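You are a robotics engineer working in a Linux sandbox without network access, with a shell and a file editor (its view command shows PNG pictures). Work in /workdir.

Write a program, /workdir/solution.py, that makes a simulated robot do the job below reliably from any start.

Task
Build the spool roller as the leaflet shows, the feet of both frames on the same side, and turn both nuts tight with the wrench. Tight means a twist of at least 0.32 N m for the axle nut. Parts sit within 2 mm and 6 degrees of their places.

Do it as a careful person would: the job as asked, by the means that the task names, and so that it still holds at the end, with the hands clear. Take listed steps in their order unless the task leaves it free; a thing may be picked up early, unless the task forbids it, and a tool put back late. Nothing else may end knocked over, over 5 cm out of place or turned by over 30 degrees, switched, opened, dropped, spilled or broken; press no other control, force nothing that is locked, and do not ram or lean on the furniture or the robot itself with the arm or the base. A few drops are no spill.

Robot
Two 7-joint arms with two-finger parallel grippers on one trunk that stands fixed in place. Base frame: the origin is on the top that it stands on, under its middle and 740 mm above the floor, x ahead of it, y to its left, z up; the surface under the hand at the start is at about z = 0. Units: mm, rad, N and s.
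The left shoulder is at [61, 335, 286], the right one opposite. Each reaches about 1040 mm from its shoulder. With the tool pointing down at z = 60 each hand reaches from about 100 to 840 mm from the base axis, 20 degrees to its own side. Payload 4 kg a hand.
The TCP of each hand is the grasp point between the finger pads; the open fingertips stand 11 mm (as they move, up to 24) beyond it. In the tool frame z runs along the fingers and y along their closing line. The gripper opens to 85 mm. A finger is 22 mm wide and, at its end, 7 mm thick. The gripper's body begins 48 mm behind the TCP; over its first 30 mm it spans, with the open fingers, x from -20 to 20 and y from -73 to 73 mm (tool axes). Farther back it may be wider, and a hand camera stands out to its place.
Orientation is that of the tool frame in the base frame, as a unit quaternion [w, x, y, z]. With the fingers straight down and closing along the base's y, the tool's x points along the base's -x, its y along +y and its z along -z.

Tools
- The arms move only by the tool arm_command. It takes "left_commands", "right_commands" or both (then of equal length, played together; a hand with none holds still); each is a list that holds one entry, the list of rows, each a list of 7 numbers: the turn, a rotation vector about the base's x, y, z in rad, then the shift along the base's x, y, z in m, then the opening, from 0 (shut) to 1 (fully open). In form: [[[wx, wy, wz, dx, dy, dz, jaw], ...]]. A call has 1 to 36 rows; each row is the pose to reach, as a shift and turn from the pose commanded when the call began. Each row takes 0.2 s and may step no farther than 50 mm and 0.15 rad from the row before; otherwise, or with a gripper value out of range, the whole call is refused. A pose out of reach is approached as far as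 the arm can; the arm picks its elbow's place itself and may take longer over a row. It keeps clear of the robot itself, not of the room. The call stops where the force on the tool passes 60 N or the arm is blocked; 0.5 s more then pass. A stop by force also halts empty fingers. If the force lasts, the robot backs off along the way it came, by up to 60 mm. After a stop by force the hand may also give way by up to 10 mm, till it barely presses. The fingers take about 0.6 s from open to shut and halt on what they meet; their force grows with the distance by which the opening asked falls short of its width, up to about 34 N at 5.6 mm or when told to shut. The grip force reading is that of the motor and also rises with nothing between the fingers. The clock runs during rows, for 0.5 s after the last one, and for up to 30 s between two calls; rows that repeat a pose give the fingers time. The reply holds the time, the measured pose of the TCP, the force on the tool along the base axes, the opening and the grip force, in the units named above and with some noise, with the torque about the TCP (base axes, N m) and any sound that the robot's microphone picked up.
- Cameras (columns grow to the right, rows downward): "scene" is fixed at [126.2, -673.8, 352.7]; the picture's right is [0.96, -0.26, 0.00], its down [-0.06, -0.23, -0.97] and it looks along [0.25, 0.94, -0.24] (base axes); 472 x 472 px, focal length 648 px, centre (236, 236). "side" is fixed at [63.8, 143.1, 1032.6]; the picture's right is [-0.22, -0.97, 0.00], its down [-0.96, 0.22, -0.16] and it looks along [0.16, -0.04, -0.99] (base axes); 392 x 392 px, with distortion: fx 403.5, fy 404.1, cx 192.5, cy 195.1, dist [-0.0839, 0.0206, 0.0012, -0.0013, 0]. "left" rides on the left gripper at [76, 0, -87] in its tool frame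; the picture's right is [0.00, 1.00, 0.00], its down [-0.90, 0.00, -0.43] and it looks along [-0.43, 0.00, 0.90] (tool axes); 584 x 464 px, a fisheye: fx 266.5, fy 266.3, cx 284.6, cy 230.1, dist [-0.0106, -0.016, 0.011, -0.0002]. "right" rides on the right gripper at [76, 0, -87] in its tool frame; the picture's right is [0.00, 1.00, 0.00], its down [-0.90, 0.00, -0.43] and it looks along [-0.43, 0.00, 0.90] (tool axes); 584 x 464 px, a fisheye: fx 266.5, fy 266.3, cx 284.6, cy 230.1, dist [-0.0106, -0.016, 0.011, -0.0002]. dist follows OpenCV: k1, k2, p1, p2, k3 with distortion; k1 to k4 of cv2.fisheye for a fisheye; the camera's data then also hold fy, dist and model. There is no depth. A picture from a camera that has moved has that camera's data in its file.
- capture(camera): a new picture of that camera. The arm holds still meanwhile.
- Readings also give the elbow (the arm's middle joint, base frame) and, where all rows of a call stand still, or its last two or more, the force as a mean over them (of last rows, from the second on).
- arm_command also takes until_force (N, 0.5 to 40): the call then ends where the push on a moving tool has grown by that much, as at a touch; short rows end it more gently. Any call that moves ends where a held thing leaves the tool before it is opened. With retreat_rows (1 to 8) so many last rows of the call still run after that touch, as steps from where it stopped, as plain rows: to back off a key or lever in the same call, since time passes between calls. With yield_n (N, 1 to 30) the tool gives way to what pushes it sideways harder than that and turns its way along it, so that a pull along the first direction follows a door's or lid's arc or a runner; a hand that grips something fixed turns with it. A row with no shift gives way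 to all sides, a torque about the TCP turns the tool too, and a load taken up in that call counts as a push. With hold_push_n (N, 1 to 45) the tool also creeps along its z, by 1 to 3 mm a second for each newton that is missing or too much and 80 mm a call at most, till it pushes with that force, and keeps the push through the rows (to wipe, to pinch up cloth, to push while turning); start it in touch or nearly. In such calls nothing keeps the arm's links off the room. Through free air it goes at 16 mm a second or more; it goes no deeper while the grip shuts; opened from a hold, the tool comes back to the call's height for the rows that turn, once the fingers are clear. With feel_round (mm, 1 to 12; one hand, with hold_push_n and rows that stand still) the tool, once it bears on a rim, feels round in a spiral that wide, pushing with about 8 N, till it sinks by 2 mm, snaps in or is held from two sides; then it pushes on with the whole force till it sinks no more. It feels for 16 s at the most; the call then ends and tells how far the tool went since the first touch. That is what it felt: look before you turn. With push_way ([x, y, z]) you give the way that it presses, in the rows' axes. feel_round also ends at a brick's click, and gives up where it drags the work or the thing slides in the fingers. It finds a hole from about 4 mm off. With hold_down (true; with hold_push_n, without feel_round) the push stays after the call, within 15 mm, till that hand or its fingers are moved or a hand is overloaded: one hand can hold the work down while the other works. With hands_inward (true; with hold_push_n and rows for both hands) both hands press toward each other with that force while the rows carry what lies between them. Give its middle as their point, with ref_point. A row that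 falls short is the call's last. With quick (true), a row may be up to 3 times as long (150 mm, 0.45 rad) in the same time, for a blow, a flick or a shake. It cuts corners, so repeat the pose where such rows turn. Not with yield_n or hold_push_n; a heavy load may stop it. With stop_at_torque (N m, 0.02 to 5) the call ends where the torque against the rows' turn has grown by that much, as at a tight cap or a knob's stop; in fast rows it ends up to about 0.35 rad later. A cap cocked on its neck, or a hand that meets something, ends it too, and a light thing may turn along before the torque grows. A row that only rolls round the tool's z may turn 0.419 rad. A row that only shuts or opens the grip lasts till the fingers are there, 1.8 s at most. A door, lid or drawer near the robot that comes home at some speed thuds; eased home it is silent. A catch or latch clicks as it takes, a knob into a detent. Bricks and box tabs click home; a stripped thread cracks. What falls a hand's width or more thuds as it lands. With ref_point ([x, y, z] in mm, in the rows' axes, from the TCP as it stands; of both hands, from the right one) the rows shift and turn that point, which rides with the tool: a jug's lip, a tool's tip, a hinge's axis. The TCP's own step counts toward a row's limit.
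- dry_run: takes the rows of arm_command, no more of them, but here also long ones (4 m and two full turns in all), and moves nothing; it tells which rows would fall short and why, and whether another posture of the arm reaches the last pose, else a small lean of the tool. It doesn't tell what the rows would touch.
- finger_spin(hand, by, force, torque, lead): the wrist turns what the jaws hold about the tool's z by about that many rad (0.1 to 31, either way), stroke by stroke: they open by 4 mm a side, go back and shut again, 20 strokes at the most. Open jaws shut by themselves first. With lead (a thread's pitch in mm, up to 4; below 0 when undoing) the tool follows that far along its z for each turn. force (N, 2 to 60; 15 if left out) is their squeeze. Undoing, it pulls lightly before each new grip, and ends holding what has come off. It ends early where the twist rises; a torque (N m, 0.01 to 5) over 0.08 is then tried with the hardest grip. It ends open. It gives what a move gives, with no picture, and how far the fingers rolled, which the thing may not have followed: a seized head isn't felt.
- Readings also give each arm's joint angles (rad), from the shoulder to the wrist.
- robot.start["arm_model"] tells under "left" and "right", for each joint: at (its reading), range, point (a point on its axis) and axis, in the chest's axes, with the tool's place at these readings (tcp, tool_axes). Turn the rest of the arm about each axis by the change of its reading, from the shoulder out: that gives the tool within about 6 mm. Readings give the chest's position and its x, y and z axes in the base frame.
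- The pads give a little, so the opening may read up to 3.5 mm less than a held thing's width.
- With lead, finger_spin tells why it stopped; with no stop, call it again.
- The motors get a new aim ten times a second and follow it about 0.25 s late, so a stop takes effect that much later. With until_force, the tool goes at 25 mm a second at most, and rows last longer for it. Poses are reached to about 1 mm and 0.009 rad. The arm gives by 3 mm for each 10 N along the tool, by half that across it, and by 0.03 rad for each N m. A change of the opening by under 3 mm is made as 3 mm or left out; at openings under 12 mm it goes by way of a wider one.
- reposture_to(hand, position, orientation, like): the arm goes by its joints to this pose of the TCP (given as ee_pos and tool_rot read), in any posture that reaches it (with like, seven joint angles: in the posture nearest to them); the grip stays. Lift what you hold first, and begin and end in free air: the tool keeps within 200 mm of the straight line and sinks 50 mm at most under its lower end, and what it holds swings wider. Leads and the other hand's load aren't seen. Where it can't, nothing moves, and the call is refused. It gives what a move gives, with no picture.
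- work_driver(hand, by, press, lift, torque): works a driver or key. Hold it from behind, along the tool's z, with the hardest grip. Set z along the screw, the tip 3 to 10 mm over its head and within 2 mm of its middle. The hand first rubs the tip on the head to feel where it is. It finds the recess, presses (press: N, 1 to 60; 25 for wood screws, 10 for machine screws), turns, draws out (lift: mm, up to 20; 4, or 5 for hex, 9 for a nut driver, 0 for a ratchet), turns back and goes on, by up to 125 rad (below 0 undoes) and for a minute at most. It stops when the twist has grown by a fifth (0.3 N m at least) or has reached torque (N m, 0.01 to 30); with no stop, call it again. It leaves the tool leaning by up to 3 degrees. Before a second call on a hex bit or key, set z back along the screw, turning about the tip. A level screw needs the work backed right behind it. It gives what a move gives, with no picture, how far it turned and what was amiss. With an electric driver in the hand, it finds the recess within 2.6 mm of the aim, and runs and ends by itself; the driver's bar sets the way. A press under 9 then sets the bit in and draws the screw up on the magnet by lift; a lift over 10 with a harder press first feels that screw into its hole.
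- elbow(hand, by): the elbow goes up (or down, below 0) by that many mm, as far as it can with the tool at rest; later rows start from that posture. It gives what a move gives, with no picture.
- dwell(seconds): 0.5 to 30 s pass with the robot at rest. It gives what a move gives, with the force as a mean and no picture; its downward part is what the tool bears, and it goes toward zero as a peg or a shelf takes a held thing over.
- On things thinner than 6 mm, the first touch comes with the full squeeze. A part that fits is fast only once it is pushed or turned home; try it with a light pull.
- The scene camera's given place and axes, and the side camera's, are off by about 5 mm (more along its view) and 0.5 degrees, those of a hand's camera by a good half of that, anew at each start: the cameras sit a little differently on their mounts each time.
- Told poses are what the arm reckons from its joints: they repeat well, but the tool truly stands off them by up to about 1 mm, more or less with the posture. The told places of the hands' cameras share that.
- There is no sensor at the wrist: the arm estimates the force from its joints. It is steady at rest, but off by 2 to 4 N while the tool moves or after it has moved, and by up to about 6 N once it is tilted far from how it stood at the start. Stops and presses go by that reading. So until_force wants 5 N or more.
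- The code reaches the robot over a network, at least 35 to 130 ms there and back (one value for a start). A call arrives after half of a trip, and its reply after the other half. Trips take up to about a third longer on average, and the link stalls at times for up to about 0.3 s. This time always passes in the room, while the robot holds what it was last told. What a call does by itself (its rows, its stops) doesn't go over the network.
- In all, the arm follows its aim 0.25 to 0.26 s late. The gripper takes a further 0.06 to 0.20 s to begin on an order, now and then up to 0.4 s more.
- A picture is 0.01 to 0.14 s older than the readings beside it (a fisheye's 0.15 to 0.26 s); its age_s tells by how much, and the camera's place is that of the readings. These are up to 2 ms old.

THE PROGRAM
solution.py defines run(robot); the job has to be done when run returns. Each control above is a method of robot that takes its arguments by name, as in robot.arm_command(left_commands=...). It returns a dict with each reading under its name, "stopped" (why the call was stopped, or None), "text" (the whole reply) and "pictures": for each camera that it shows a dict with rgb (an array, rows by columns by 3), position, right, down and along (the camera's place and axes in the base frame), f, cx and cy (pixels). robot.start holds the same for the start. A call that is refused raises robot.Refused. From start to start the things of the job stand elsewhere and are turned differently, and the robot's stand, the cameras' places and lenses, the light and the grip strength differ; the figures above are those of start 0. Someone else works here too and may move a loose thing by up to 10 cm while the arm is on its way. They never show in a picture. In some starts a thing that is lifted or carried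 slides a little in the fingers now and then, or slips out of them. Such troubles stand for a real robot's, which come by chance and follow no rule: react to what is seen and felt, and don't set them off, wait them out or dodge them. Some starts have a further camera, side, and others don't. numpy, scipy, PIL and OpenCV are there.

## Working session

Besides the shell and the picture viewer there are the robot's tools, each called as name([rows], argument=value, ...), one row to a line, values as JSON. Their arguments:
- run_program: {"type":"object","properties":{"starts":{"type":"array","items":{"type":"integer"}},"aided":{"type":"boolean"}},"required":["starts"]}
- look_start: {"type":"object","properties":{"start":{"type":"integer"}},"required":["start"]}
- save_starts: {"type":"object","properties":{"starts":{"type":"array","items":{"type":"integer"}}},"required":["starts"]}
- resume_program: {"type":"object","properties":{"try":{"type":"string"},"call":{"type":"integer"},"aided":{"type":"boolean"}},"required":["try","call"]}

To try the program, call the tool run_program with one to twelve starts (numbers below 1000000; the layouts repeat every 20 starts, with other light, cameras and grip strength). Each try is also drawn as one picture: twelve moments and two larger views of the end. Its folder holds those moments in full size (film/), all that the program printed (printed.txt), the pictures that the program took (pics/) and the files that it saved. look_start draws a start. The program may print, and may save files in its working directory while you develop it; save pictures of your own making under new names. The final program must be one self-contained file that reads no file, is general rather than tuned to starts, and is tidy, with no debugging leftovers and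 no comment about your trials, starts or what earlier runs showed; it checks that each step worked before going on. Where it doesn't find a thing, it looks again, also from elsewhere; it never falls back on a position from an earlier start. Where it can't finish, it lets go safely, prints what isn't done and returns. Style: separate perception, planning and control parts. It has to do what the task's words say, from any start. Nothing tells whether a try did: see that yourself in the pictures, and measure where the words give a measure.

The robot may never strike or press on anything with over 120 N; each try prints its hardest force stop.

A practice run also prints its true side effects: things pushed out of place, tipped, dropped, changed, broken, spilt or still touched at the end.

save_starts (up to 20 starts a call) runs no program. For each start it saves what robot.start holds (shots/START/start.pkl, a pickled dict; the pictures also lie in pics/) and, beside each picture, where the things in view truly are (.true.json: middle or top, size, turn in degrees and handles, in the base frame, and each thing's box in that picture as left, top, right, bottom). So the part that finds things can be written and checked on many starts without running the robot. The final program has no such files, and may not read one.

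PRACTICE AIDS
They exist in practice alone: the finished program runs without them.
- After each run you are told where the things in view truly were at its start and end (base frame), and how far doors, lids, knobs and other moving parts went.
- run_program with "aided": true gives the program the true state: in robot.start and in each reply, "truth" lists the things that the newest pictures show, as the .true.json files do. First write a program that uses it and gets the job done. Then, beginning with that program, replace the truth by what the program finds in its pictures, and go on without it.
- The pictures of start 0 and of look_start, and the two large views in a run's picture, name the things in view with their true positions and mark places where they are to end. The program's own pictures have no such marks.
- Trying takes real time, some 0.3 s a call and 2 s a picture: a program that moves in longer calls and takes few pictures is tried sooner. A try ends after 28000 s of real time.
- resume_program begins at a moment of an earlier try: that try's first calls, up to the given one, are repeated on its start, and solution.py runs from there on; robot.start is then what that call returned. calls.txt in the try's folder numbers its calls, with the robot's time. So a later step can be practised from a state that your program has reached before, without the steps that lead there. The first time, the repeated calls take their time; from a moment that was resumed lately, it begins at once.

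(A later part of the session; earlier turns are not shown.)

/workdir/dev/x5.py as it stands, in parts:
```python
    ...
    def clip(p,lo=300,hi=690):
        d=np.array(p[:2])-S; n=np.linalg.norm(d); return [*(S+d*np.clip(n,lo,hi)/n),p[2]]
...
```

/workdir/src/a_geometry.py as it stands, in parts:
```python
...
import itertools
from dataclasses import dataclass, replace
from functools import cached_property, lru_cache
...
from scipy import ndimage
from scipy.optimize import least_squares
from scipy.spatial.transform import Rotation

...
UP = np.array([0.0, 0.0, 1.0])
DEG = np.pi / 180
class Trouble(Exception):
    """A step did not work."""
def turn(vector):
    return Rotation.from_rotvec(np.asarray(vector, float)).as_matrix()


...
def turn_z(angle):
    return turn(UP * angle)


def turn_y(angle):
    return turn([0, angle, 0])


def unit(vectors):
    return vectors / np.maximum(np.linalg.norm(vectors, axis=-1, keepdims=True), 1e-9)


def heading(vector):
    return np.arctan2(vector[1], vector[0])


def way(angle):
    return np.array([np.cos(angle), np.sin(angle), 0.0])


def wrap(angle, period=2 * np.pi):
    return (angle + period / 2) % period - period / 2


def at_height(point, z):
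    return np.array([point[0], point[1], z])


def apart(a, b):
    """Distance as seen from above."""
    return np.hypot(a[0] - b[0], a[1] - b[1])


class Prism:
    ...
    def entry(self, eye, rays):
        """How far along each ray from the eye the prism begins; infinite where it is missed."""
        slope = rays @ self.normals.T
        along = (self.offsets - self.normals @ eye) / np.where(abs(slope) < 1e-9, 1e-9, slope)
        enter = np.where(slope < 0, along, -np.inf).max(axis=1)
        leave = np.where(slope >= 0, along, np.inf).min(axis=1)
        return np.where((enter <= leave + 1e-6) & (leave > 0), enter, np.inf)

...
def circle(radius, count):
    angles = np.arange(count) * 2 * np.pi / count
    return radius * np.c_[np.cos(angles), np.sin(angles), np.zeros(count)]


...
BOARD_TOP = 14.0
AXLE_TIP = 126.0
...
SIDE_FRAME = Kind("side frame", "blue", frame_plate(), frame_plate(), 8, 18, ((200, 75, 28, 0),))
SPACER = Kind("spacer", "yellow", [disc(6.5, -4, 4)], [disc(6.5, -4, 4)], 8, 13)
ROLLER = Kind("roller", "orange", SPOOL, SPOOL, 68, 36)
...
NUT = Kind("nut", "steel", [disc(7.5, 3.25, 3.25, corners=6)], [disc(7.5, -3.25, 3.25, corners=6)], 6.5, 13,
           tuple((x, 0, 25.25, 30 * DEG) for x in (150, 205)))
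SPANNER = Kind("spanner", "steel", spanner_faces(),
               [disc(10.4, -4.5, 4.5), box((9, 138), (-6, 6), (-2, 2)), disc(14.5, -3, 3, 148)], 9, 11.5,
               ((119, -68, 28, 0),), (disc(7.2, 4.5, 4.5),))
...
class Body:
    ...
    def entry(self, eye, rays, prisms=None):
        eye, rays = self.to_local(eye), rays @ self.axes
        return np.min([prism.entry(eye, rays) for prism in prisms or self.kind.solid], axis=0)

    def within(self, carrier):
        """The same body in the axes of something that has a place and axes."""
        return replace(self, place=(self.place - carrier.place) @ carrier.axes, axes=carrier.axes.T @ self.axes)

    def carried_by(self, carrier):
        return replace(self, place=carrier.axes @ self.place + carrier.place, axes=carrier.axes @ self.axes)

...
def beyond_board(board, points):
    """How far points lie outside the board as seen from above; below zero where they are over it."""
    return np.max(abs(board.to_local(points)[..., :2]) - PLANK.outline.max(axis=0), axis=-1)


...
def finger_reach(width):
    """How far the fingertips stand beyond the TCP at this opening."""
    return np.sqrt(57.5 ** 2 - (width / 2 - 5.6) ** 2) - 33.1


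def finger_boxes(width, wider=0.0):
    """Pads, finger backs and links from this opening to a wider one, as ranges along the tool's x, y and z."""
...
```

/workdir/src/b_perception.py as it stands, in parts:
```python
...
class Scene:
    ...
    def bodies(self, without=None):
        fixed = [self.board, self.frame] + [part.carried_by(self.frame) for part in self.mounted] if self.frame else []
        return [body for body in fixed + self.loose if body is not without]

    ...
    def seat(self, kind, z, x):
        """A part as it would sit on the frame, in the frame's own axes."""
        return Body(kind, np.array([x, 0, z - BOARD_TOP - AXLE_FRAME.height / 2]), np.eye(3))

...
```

```bash
cd /workdir && cat > src/c_planning.py <<'E'
# ======================================================================================
# Planning
# ======================================================================================

TRAVEL_FLOOR = AXLE_TIP + 14        # between two places the hand and its load stay above this
LOOK_FLOOR = 96.0                   # the fingertips' height for a look at a part: above a standing roller
LOWEST_OVER_AXLE = AXLE_TIP - 42    # the TCP's height at which an axle between the fingers nears the palm
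ROW_SHIFT, ROW_TURN = 45.0, 0.13
YAWS = np.arange(24) * 15 * DEG
LEANS = np.array([0, 8, -8, 16, -16, 24, -24]) * DEG
PAD_OFFSETS = (0, 4, -4, 7, -7)
CAMERA_PLACE = np.array([76.0, 0.0, -87.0])


@dataclass(eq=False)
class Pose:
    """A pose of the tool: fingers down and turned by yaw. A tilt leans the hand toward that yaw, camera on top."""
    place: np.ndarray
    yaw: float
    tilt: float = 0.0

    @cached_property
    def axes(self):
        return turn_z(self.yaw) @ turn_y(self.tilt) @ np.diag([-1.0, 1.0, -1.0])

    @staticmethod
    def putting(local, point, yaw, tilt=0.0):
        """The pose that brings a point of the tool frame to a point of the base frame."""
        return Pose(point - Pose(point, yaw, tilt).axes @ local, yaw, tilt)

    def to_world(self, points):
        return np.asarray(points, float) @ self.axes.T + self.place

    def shifted(self, by):
        return replace(self, place=self.place + by)

    def at(self, z):
        return replace(self, place=at_height(self.place, z))

    def turned(self, angle, pivot):
        return Pose(pivot + turn_z(angle) @ (self.place - pivot), self.yaw + angle, self.tilt)


def line(start, goal, step=ROW_SHIFT):
    """Poses, one for each row, on the straight way to the goal."""
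    shift, spin, lean = goal.place - start.place, wrap(goal.yaw - start.yaw), goal.tilt - start.tilt
    count = int(max(np.linalg.norm(shift) / step, np.hypot(spin, lean) / ROW_TURN)) + 1
    return [Pose(start.place + s * shift, start.yaw + s * spin, start.tilt + s * lean)
            for s in np.arange(1, count + 1) / count]


class Limb:
    """What one arm can reach with its elbow up."""

    # From shoulder to wrist; the wrist's bend and twist; the hand's roll, which cannot pass a full turn.
    LIMITS = np.array([(262, 722), (0.25, 1.9), (-2.6, 2.6), (20 * DEG, 340 * DEG)])
    COMFORT = np.array([45, 0.2, 0.6, 0.2])

    def __init__(self, model, chest):
        shoulder, elbow, wrist = np.array(model["point"])[[1, 3, 5]]
        self.shoulder = shoulder + chest
        self.upper, self.fore, self.hand = np.linalg.norm(np.diff([shoulder, elbow, wrist, model["tcp"]], axis=0), axis=1)

    def span(self, pose):
        return pose.place - self.hand * pose.axes[:, 2] - self.shoulder

    def posture(self, pose):
        span, (_, closing, fingers) = self.span(pose), pose.axes.T
        length, side = np.linalg.norm(span), unit(np.cross(UP, span))
        drop = np.arccos(np.clip((self.fore ** 2 + length ** 2 - self.upper ** 2) / (2 * self.fore * length), -1, 1))
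        forearm = turn(side * drop) @ unit(span)
        hinge = unit(np.cross(forearm, fingers))
        return np.array([length, np.arccos(np.clip(forearm @ fingers, -1, 1)),
                         np.arctan2(np.cross(side, hinge) @ forearm, side @ hinge),
                         np.arctan2(np.cross(closing, hinge) @ fingers, closing @ hinge) % (2 * np.pi)])

    def roll(self, pose):
        return self.posture(pose)[3]

    def strain(self, pose):
        """Zero well inside the limits, one at a limit and infinite beyond."""
        spare = np.min((self.posture(pose)[:, None] - self.LIMITS) * [1, -1], axis=1) / self.COMFORT
        return np.sum(np.maximum(1 - spare, 0) ** 2) if spare.min() >= 0 else np.inf

    def swing(self, start, roll, goal):
        """Poses on the way to the goal that takes the wrist round the shoulder and keeps the roll in its range."""
        ends = []
        for pose, near in ((start, roll), (goal, self.roll(goal))):
            span = self.span(pose)
            bearing = heading(span)
            ends.append([np.hypot(*span[:2]), bearing, pose.place[2], near + wrap(pose.yaw - bearing - near), pose.tilt])

        def between(share):
            radius, bearing, z, spin, tilt = np.array([1 - share, share]) @ ends
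            wrist = self.shoulder + radius * way(bearing)
            return Pose.putting([0, 0, -self.hand], wrist, bearing + spin, tilt).at(z)

        samples = [between(share) for share in np.linspace(0, 1, 9)]
        rows = max(max(np.linalg.norm(b.place - a.place) / ROW_SHIFT, np.hypot(b.yaw - a.yaw, b.tilt - a.tilt) / ROW_TURN)
                   for a, b in zip(samples, samples[1:]))
        return [between(share) for share in np.linspace(0, 1, int(8 * rows) + 2)]

    def rest(self):
        """High and out to its own side, clear of the other arm."""
        bearing = np.sign(self.shoulder[1]) * 35 * DEG
        return Pose(at_height(self.shoulder + 330 * way(bearing), 520), bearing + np.pi)


def skin(boxes, step):
    """Points all over the faces of boxes."""
    points = []
    for ranges in boxes:
        grid = np.stack(np.meshgrid(*(np.linspace(a, b, int((b - a) / step) + 2) for a, b in ranges)), axis=-1)
        outer = np.ones(grid.shape[:3], bool)
        outer[1:-1, 1:-1, 1:-1] = False
        points.append(grid[outer])
    return np.vstack(points)


@lru_cache(maxsize=64)
def hand_points(width, opening):
    """The fingers as they sweep from one opening to the other, and the bulk behind: links, camera and wrist."""
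    boxes = finger_boxes(width, opening)
    behind = [((30, 100), (-25, 25), (-125, -65)), ((-42, 42), (-42, 42), (-320, -80))]
    return skin(boxes[:4], 3), np.vstack([skin(boxes[4:], 8), skin(behind, 12)])


class Relief:
    """The height of all that stands on the table, on a grid of 1 mm round the board."""

    SIZE = 1100

    def __init__(self, scene, pillars, without=None, axle=None):
        self.origin = np.round(scene.board.place[:2]) - self.SIZE // 2
        self.points = np.dstack([np.moveaxis(np.indices((self.SIZE,) * 2), 0, 2) + self.origin, np.zeros((self.SIZE,) * 2)])
        self.heights = scene.leaflet.heights(self.points) if scene.leaflet else np.zeros((self.SIZE,) * 2)
        for body in scene.bodies(without):
            for prism in body.kind.solid:
                self.raise_to(body, prism)
        for middle, radius, height in [*pillars, *([(axle, 19, 0)] if axle is not None else [])]:
            cv2.circle(self.heights, [int(k) for k in self.cells(middle)[::-1]], radius, height, -1)
        self.widened = {}
        self.unseen = np.clip(beyond_board(scene.board, self.points) - 120, 0, 150)      # room for other things

    def cells(self, points):
        return np.clip(np.round(points[..., :2] - self.origin).astype(int), 0, self.SIZE - 1)

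    def raise_to(self, body, prism, far=1e6):
        corners = body.to_world(prism.corners)
        low, high = self.cells(corners.min(axis=0)), self.cells(corners.max(axis=0)) + 1
        window = self.heights[low[0]:high[0], low[1]:high[1]]
        eye = at_height(corners.mean(axis=0), far)
        rays = unit(self.points[low[0]:high[0], low[1]:high[1]].reshape(-1, 3) - eye)
        np.maximum(window, (far + body.entry(eye, rays, [prism]) * rays[:, 2]).reshape(window.shape), out=window)

    def lift(self, points, margin):
        """How far the points must rise to clear all that lies within a margin of them."""
        if margin not in self.widened:
            kernel = cv2.getStructuringElement(cv2.MORPH_ELLIPSE, (2 * margin + 1,) * 2)
            heights = np.maximum(self.heights, self.unseen) if margin > 4 else self.heights
            self.widened[margin] = cv2.dilate(heights.astype(np.float32), kernel)
        return np.max(self.widened[margin][tuple(self.cells(points).T)] - points[:, 2])

    def room(self, pose, width, opening, rise=0.0):
        """A cost for how narrow it is for the hand, and the pose raised by what it needs, up to rise."""
        fingers, bulk = (pose.to_world(points) for points in hand_points(round(width), round(opening)))
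        if self.lift(bulk, 6) < -3:
            for margin, cost in ((4, 0), (2, 0.4), (1, 1.5), (0, 4)):
                lift = max(self.lift(fingers, margin) + 1.3, 0)
                if lift <= rise:
                    return cost + 0.3 * lift, pose.shifted(lift * UP)
        return np.inf, pose

    def free_spots(self, radius):
        """Points of the board with at least so much level room round them, each with that room."""
        level = (abs(self.heights - BOARD_TOP) < 0.5).astype(np.uint8)
        room = cv2.distanceTransform(level, cv2.DIST_L2, 5)[::15, ::15]
        return list(zip(self.points[::15, ::15][room >= radius] + BOARD_TOP * UP, room[room >= radius]))


@dataclass
class Hold:
    """Where the fingers may take a part: a point of it that lies so deep between them, and the hand's choices."""
    point: np.ndarray
    depth: float
    width: float
    yaws: np.ndarray
    tilts: np.ndarray = field(default_factory=lambda: LEANS)
    offsets: tuple = (0,)


def holds(part):
    kind, both_ways = part.kind, np.array([0, np.pi])
    if not part.upright:
        along = heading(part.axes[:, 2]) + both_ways
        if kind is ROLLER:
            return [Hold(part.place, 12, 32, along, np.arange(-60, 61, 6) * DEG),
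                    Hold(part.place, 10, kind.height, along + np.pi / 2)]
        return [Hold(part.place, 5, kind.width, along, offsets=(-9, -7, -4, 0, 4, 7)),
                Hold(part.place, 5, kind.height, along + np.pi / 2, offsets=PAD_OFFSETS)]
    if kind is SPANNER:
        return [Hold(part.to_world([22.5, 0, 0]), 4.0, kind.width, part.yaw + both_ways)]
    if kind is SIDE_FRAME:
        return [Hold(part.to_world([0, -5, 4]), 6.5, kind.width, part.yaw + both_ways)]
    top = part.place + kind.height / 2 * UP
    if kind is ROLLER:
        return [Hold(top, 20, kind.width, YAWS)]
    return [Hold(top, 6, kind.width, part.yaw + YAWS[::4] if kind is NUT else YAWS, offsets=PAD_OFFSETS)]


def opening_for(width):
    return min(8 + 1.12 * width, 85.0)


def release_tilt(held, tilt):
    """The hand's tilt at which a part, taken at the given tilt, is best let go, and whether it will stand then."""
    sideways, along = held.axes[[0, 2], 2]
    standing = np.arctan2(-sideways, along)
    standing = wrap(standing - 40 * DEG, np.pi) + 40 * DEG
    reached = np.clip(standing, -45 * DEG, 62 * DEG)
    tips_over = 36 * DEG if held.kind is SPACER else 3 * DEG
    stands = abs(held.axes[1, 2]) < 0.5 and abs(standing - reached) < tips_over
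    return (reached, True) if stands else (tilt, False)


@dataclass
class Grasp:
    arm: object
    pose: Pose
    width: float
    held: Body          # the part in the tool frame
    direct: bool        # whether it can go on to its seat from this grasp
    cost: float


class Planner:
    """Chooses arms, poses and ways that are in reach and clear of what the scene holds."""

    def __init__(self, scene, arms):
        self.scene, self.arms = scene, arms
        self.pillars = [(np.zeros(2), 58, 2000)] + [(arm.limb.shoulder, 52, 2000) for arm in arms]
        self.shunned = []       # poses at which something went wrong

    def relief(self, without=None, axle=None):
        return Relief(self.scene, self.pillars, without, axle)

    def effort(self, arm, pose, rise=0.0):
        """What it costs this arm to get to a pose, and from there up by so much."""
        cost = arm.limb.strain(pose) + arm.limb.strain(pose.shifted(rise * UP))
        if np.isinf(cost):
            return cost
        cost += sum(3 for bad in self.shunned if apart(bad.place, pose.place) < 30 and abs(wrap(bad.yaw - pose.yaw)) < 0.7)
        return cost + 0.2 * abs(arm.limb.roll(pose) - arm.roll) + 1.5 * arm.resting + 1.5 * (not arm.calibrated)

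    @staticmethod
    def cheapest(options, what):
        """The choice of least cost among tuples that begin with their cost."""
        cost, *choice = min(options, key=lambda option: option[0], default=(np.inf,))
        if np.isinf(cost):
            raise Trouble(f"found no way to {what}")
        return choice

    def route(self, arm, goal, opening):
        """Poses from where the arm is up to a safe height, across, and down to the goal."""
        points = np.vstack([*hand_points(round(min(arm.width, opening)), round(max(arm.width, opening))),
                            *([arm.held.corners()] if arm.held else [])])
        relief, frame = self.relief(), self.scene.frame.place
        hubs = [Pose(frame, heading(frame - arm.limb.shoulder) + roll) for roll in (arm.roll, arm.limb.roll(goal))]
        for stops in ([arm.pose, goal], [arm.pose, *hubs, goal]):
            z = max(pose.place[2] + max(relief.lift(pose.to_world(points), 12) + 8,
                                        TRAVEL_FLOOR - pose.to_world(points)[:, 2].min())
                    for pose in self.swings(arm, [stop.at(0) for stop in stops]))
            if z < 500:
                across = self.swings(arm, [stop.at(max(z, stop.place[2])) for stop in stops])
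                up = line(arm.pose, across[0]) + across[:1] if z > arm.place[2] + 3 else []
                down = across[-1:] + line(across[-1], goal, 30) if z > goal.place[2] + 3 else [goal]
                return up + across[1:] + down
        raise Trouble("found no way past the robot's own body")

    @staticmethod
    def swings(arm, stops):
        poses = [stops[0]]
        for k, stop in enumerate(stops[1:]):
            poses += arm.limb.swing(poses[-1], arm.limb.roll(poses[-1]) if k else arm.roll, stop)[1:]
        return poses

    def lookout(self, arms, eye, yaw=None):
        """An arm and a pose that bring its camera to a point, or as near to it as is in reach."""
        relief, options = self.relief(), []
        for arm, facing, nearer in itertools.product(arms, YAWS, (0, 40, -40, 80, -80, 130, -130, 200)):
            pose = Pose.putting(CAMERA_PLACE, eye - nearer * unit(at_height(eye - arm.limb.shoulder, 0)), facing)
            cost = self.effort(arm, pose) + abs(nearer) / 30 + (0 if yaw is None else 1.5 * abs(wrap(facing - yaw)))
            if cost < np.inf:
                options.append((cost + relief.room(pose, 0, 85)[0], arm, pose))
        return self.cheapest(options, "look there")

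    def grasp(self, part, seat):
        """The best grasp for a part: one that takes it to its seat, else one that takes it to a better place."""
        relief, grasps = self.relief(without=part), []
        for hold, arm in itertools.product(holds(part), self.arms):
            for yaw, tilt in itertools.product(hold.yaws, hold.tilts):
                pad = np.array([0, 0, finger_reach(hold.width) - hold.depth])
                effort = self.effort(arm, Pose.putting(pad, hold.point, yaw, tilt), TRAVEL_FLOOR - BOARD_TOP)
                for offset in hold.offsets if effort < np.inf else ():
                    pose = Pose.putting(pad + [offset, 0, 0], hold.point, yaw, tilt)
                    narrow, pose = relief.room(pose, hold.width, opening_for(hold.width), 2.5)
                    if narrow < np.inf:
                        grasps.append(self.rate(arm, pose, hold.width, part, offset, effort + narrow))
        bare = self.relief(without=part, axle=seat.place)
        for grasp in sorted(grasps, key=lambda grasp: grasp.cost)[:60]:
            if not grasp.direct or min(cost for cost, _ in self.seatings(grasp, seat, bare)) < np.inf:
                return grasp
        raise Trouble(f"found no way to take the {part.kind.name}")

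    @staticmethod
    def rate(arm, pose, width, part, offset, cost):
        held = part.within(pose)
        tilt, stands = release_tilt(held, pose.tilt)
        direct = part.upright and (part.kind is not NUT or (pose.tilt == 0 and offset == 0))
        if part.kind is ROLLER and stands and not part.upright:
            cost += 3 * abs(abs(pose.tilt) - 50 * DEG)
        else:
            cost += 6 * abs(pose.tilt) + 0.12 * abs(offset + 7 * (stands and not part.upright))
        if part.kind is SPANNER:
            cost += held.place[0] < 0       # the ring should be in the camera's sight
        return Grasp(arm, pose, width, held, direct, cost + (0 if direct else 5 if stands else 10))

    def seatings(self, grasp, seat, relief):
        """Poses that have the held part on its seat, or as low over it as the palm allows, with their costs."""
        held, tilt, opening = grasp.held, grasp.pose.tilt, opening_for(grasp.width)
        fixed_yaw = seat.yaw - held.carried_by(Pose(seat.place, 0, tilt)).yaw
        for yaw in [fixed_yaw] if held.kind is SIDE_FRAME else YAWS:
            pose = Pose.putting(held.place, seat.place, yaw, tilt)
            pose = pose.at(max(pose.place[2], LOWEST_OVER_AXLE))
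            cost = self.effort(grasp.arm, pose, TRAVEL_FLOOR - pose.to_world(held.corners())[:, 2].min())
            if cost < np.inf:
                cost += relief.room(pose, grasp.width, opening, 3)[0] + self.next_step_cost(grasp, pose, seat, relief)
            yield cost, pose

    def next_step_cost(self, grasp, pose, seat, relief):
        """A nut needs a long first stroke, the spanner room to turn."""
        limb, kind = grasp.arm.limb, grasp.held.kind
        if kind is NUT:
            return abs(limb.roll(pose) - 325 * DEG)
        if kind is SPANNER:
            outline = grasp.held.to_world(np.c_[np.arange(25, 165, 4), np.zeros((35, 2))] - 2 * UP)
            swept = [pose.turned(-angle, seat.place) for angle in np.arange(-15, 121, 15) * DEG]
            return max(np.inf if relief.lift(p.to_world(outline), 16) > 0 else limb.strain(p) for p in swept)
        return 0.0

    def seating(self, grasp, seat):
        options = self.seatings(grasp, seat, self.relief(axle=seat.place))
        return self.cheapest(options, f"bring the {grasp.held.kind.name} to its place")[0]

    def laying_down(self, grasp):
        """A pose that has the held part just over a free spot of the board, and how the part will rest there."""
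        arm, held, relief = grasp.arm, grasp.held, self.relief()
        tilt, stands = release_tilt(held, grasp.pose.tilt)
        size = np.linalg.norm(held.kind.corners[:, :2] if stands else held.kind.corners, axis=1).max()
        fingers = hand_points(round(grasp.width), round(opening_for(grasp.width)))[0]
        bottom = Pose(np.zeros(3), 0, tilt).to_world(np.vstack([held.corners(), fingers - [0, 0, -1.5]]))[:, 2].min()
        spots = [(-min(room, size + 45) / 10 + abs(apart(spot, arm.limb.shoulder) - 480) / 150, spot)
                 for spot, room in relief.free_spots(min(size + 8, 42))]
        options = []
        for (cost, spot), yaw in itertools.product(sorted(spots, key=lambda s: s[0])[:40], YAWS):
            pose = Pose.putting(held.place, spot, yaw, tilt).at(BOARD_TOP - bottom)
            cost += self.effort(arm, pose, TRAVEL_FLOOR - BOARD_TOP)
            if cost < np.inf and relief.lift(pose.to_world(held.corners()), 4) < 1:
                options.append((cost + relief.room(pose, grasp.width, opening_for(grasp.width), 1)[0], pose))
        pose = self.cheapest(options, f"put the {held.kind.name} down")[0]
        part = held.carried_by(pose)
        if stands:
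            return pose, Body(held.kind, at_height(part.place, BOARD_TOP + held.kind.height / 2), turn_z(part.yaw))
        return pose, part

    def pushing(self, point, opening, tilt):
        """An arm and a pose in which the fingertips, astride an axle, bear on a part's top at this point."""
        relief, options = self.relief(axle=point), []
        edge = np.array([-11.0 * (tilt > 0), 0, finger_reach(opening)])
        for arm, yaw in itertools.product(self.arms, YAWS):
            pose = Pose.putting(edge, point, yaw, tilt)
            cost = self.effort(arm, pose, TRAVEL_FLOOR - point[2])
            if cost < np.inf:       # under load the arm yields along its reach: the pads should lie that way
                across = abs(np.sin(yaw - heading(point - arm.limb.shoulder)))
                options.append((cost + across + relief.room(pose, opening, opening + 12)[0], arm, pose))
        return self.cheapest(options, "push the part down")
E
python3 - <<'E'
import re
p='/workdir/src/a_geometry.py'; s=open(p).read()
s=s.replace("from dataclasses import dataclass, replace","from dataclasses import dataclass, field, replace").replace("from scipy.optimize import least_squares\n","")
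open(p,'w').write(s)
E
```

```text
(no output)
```

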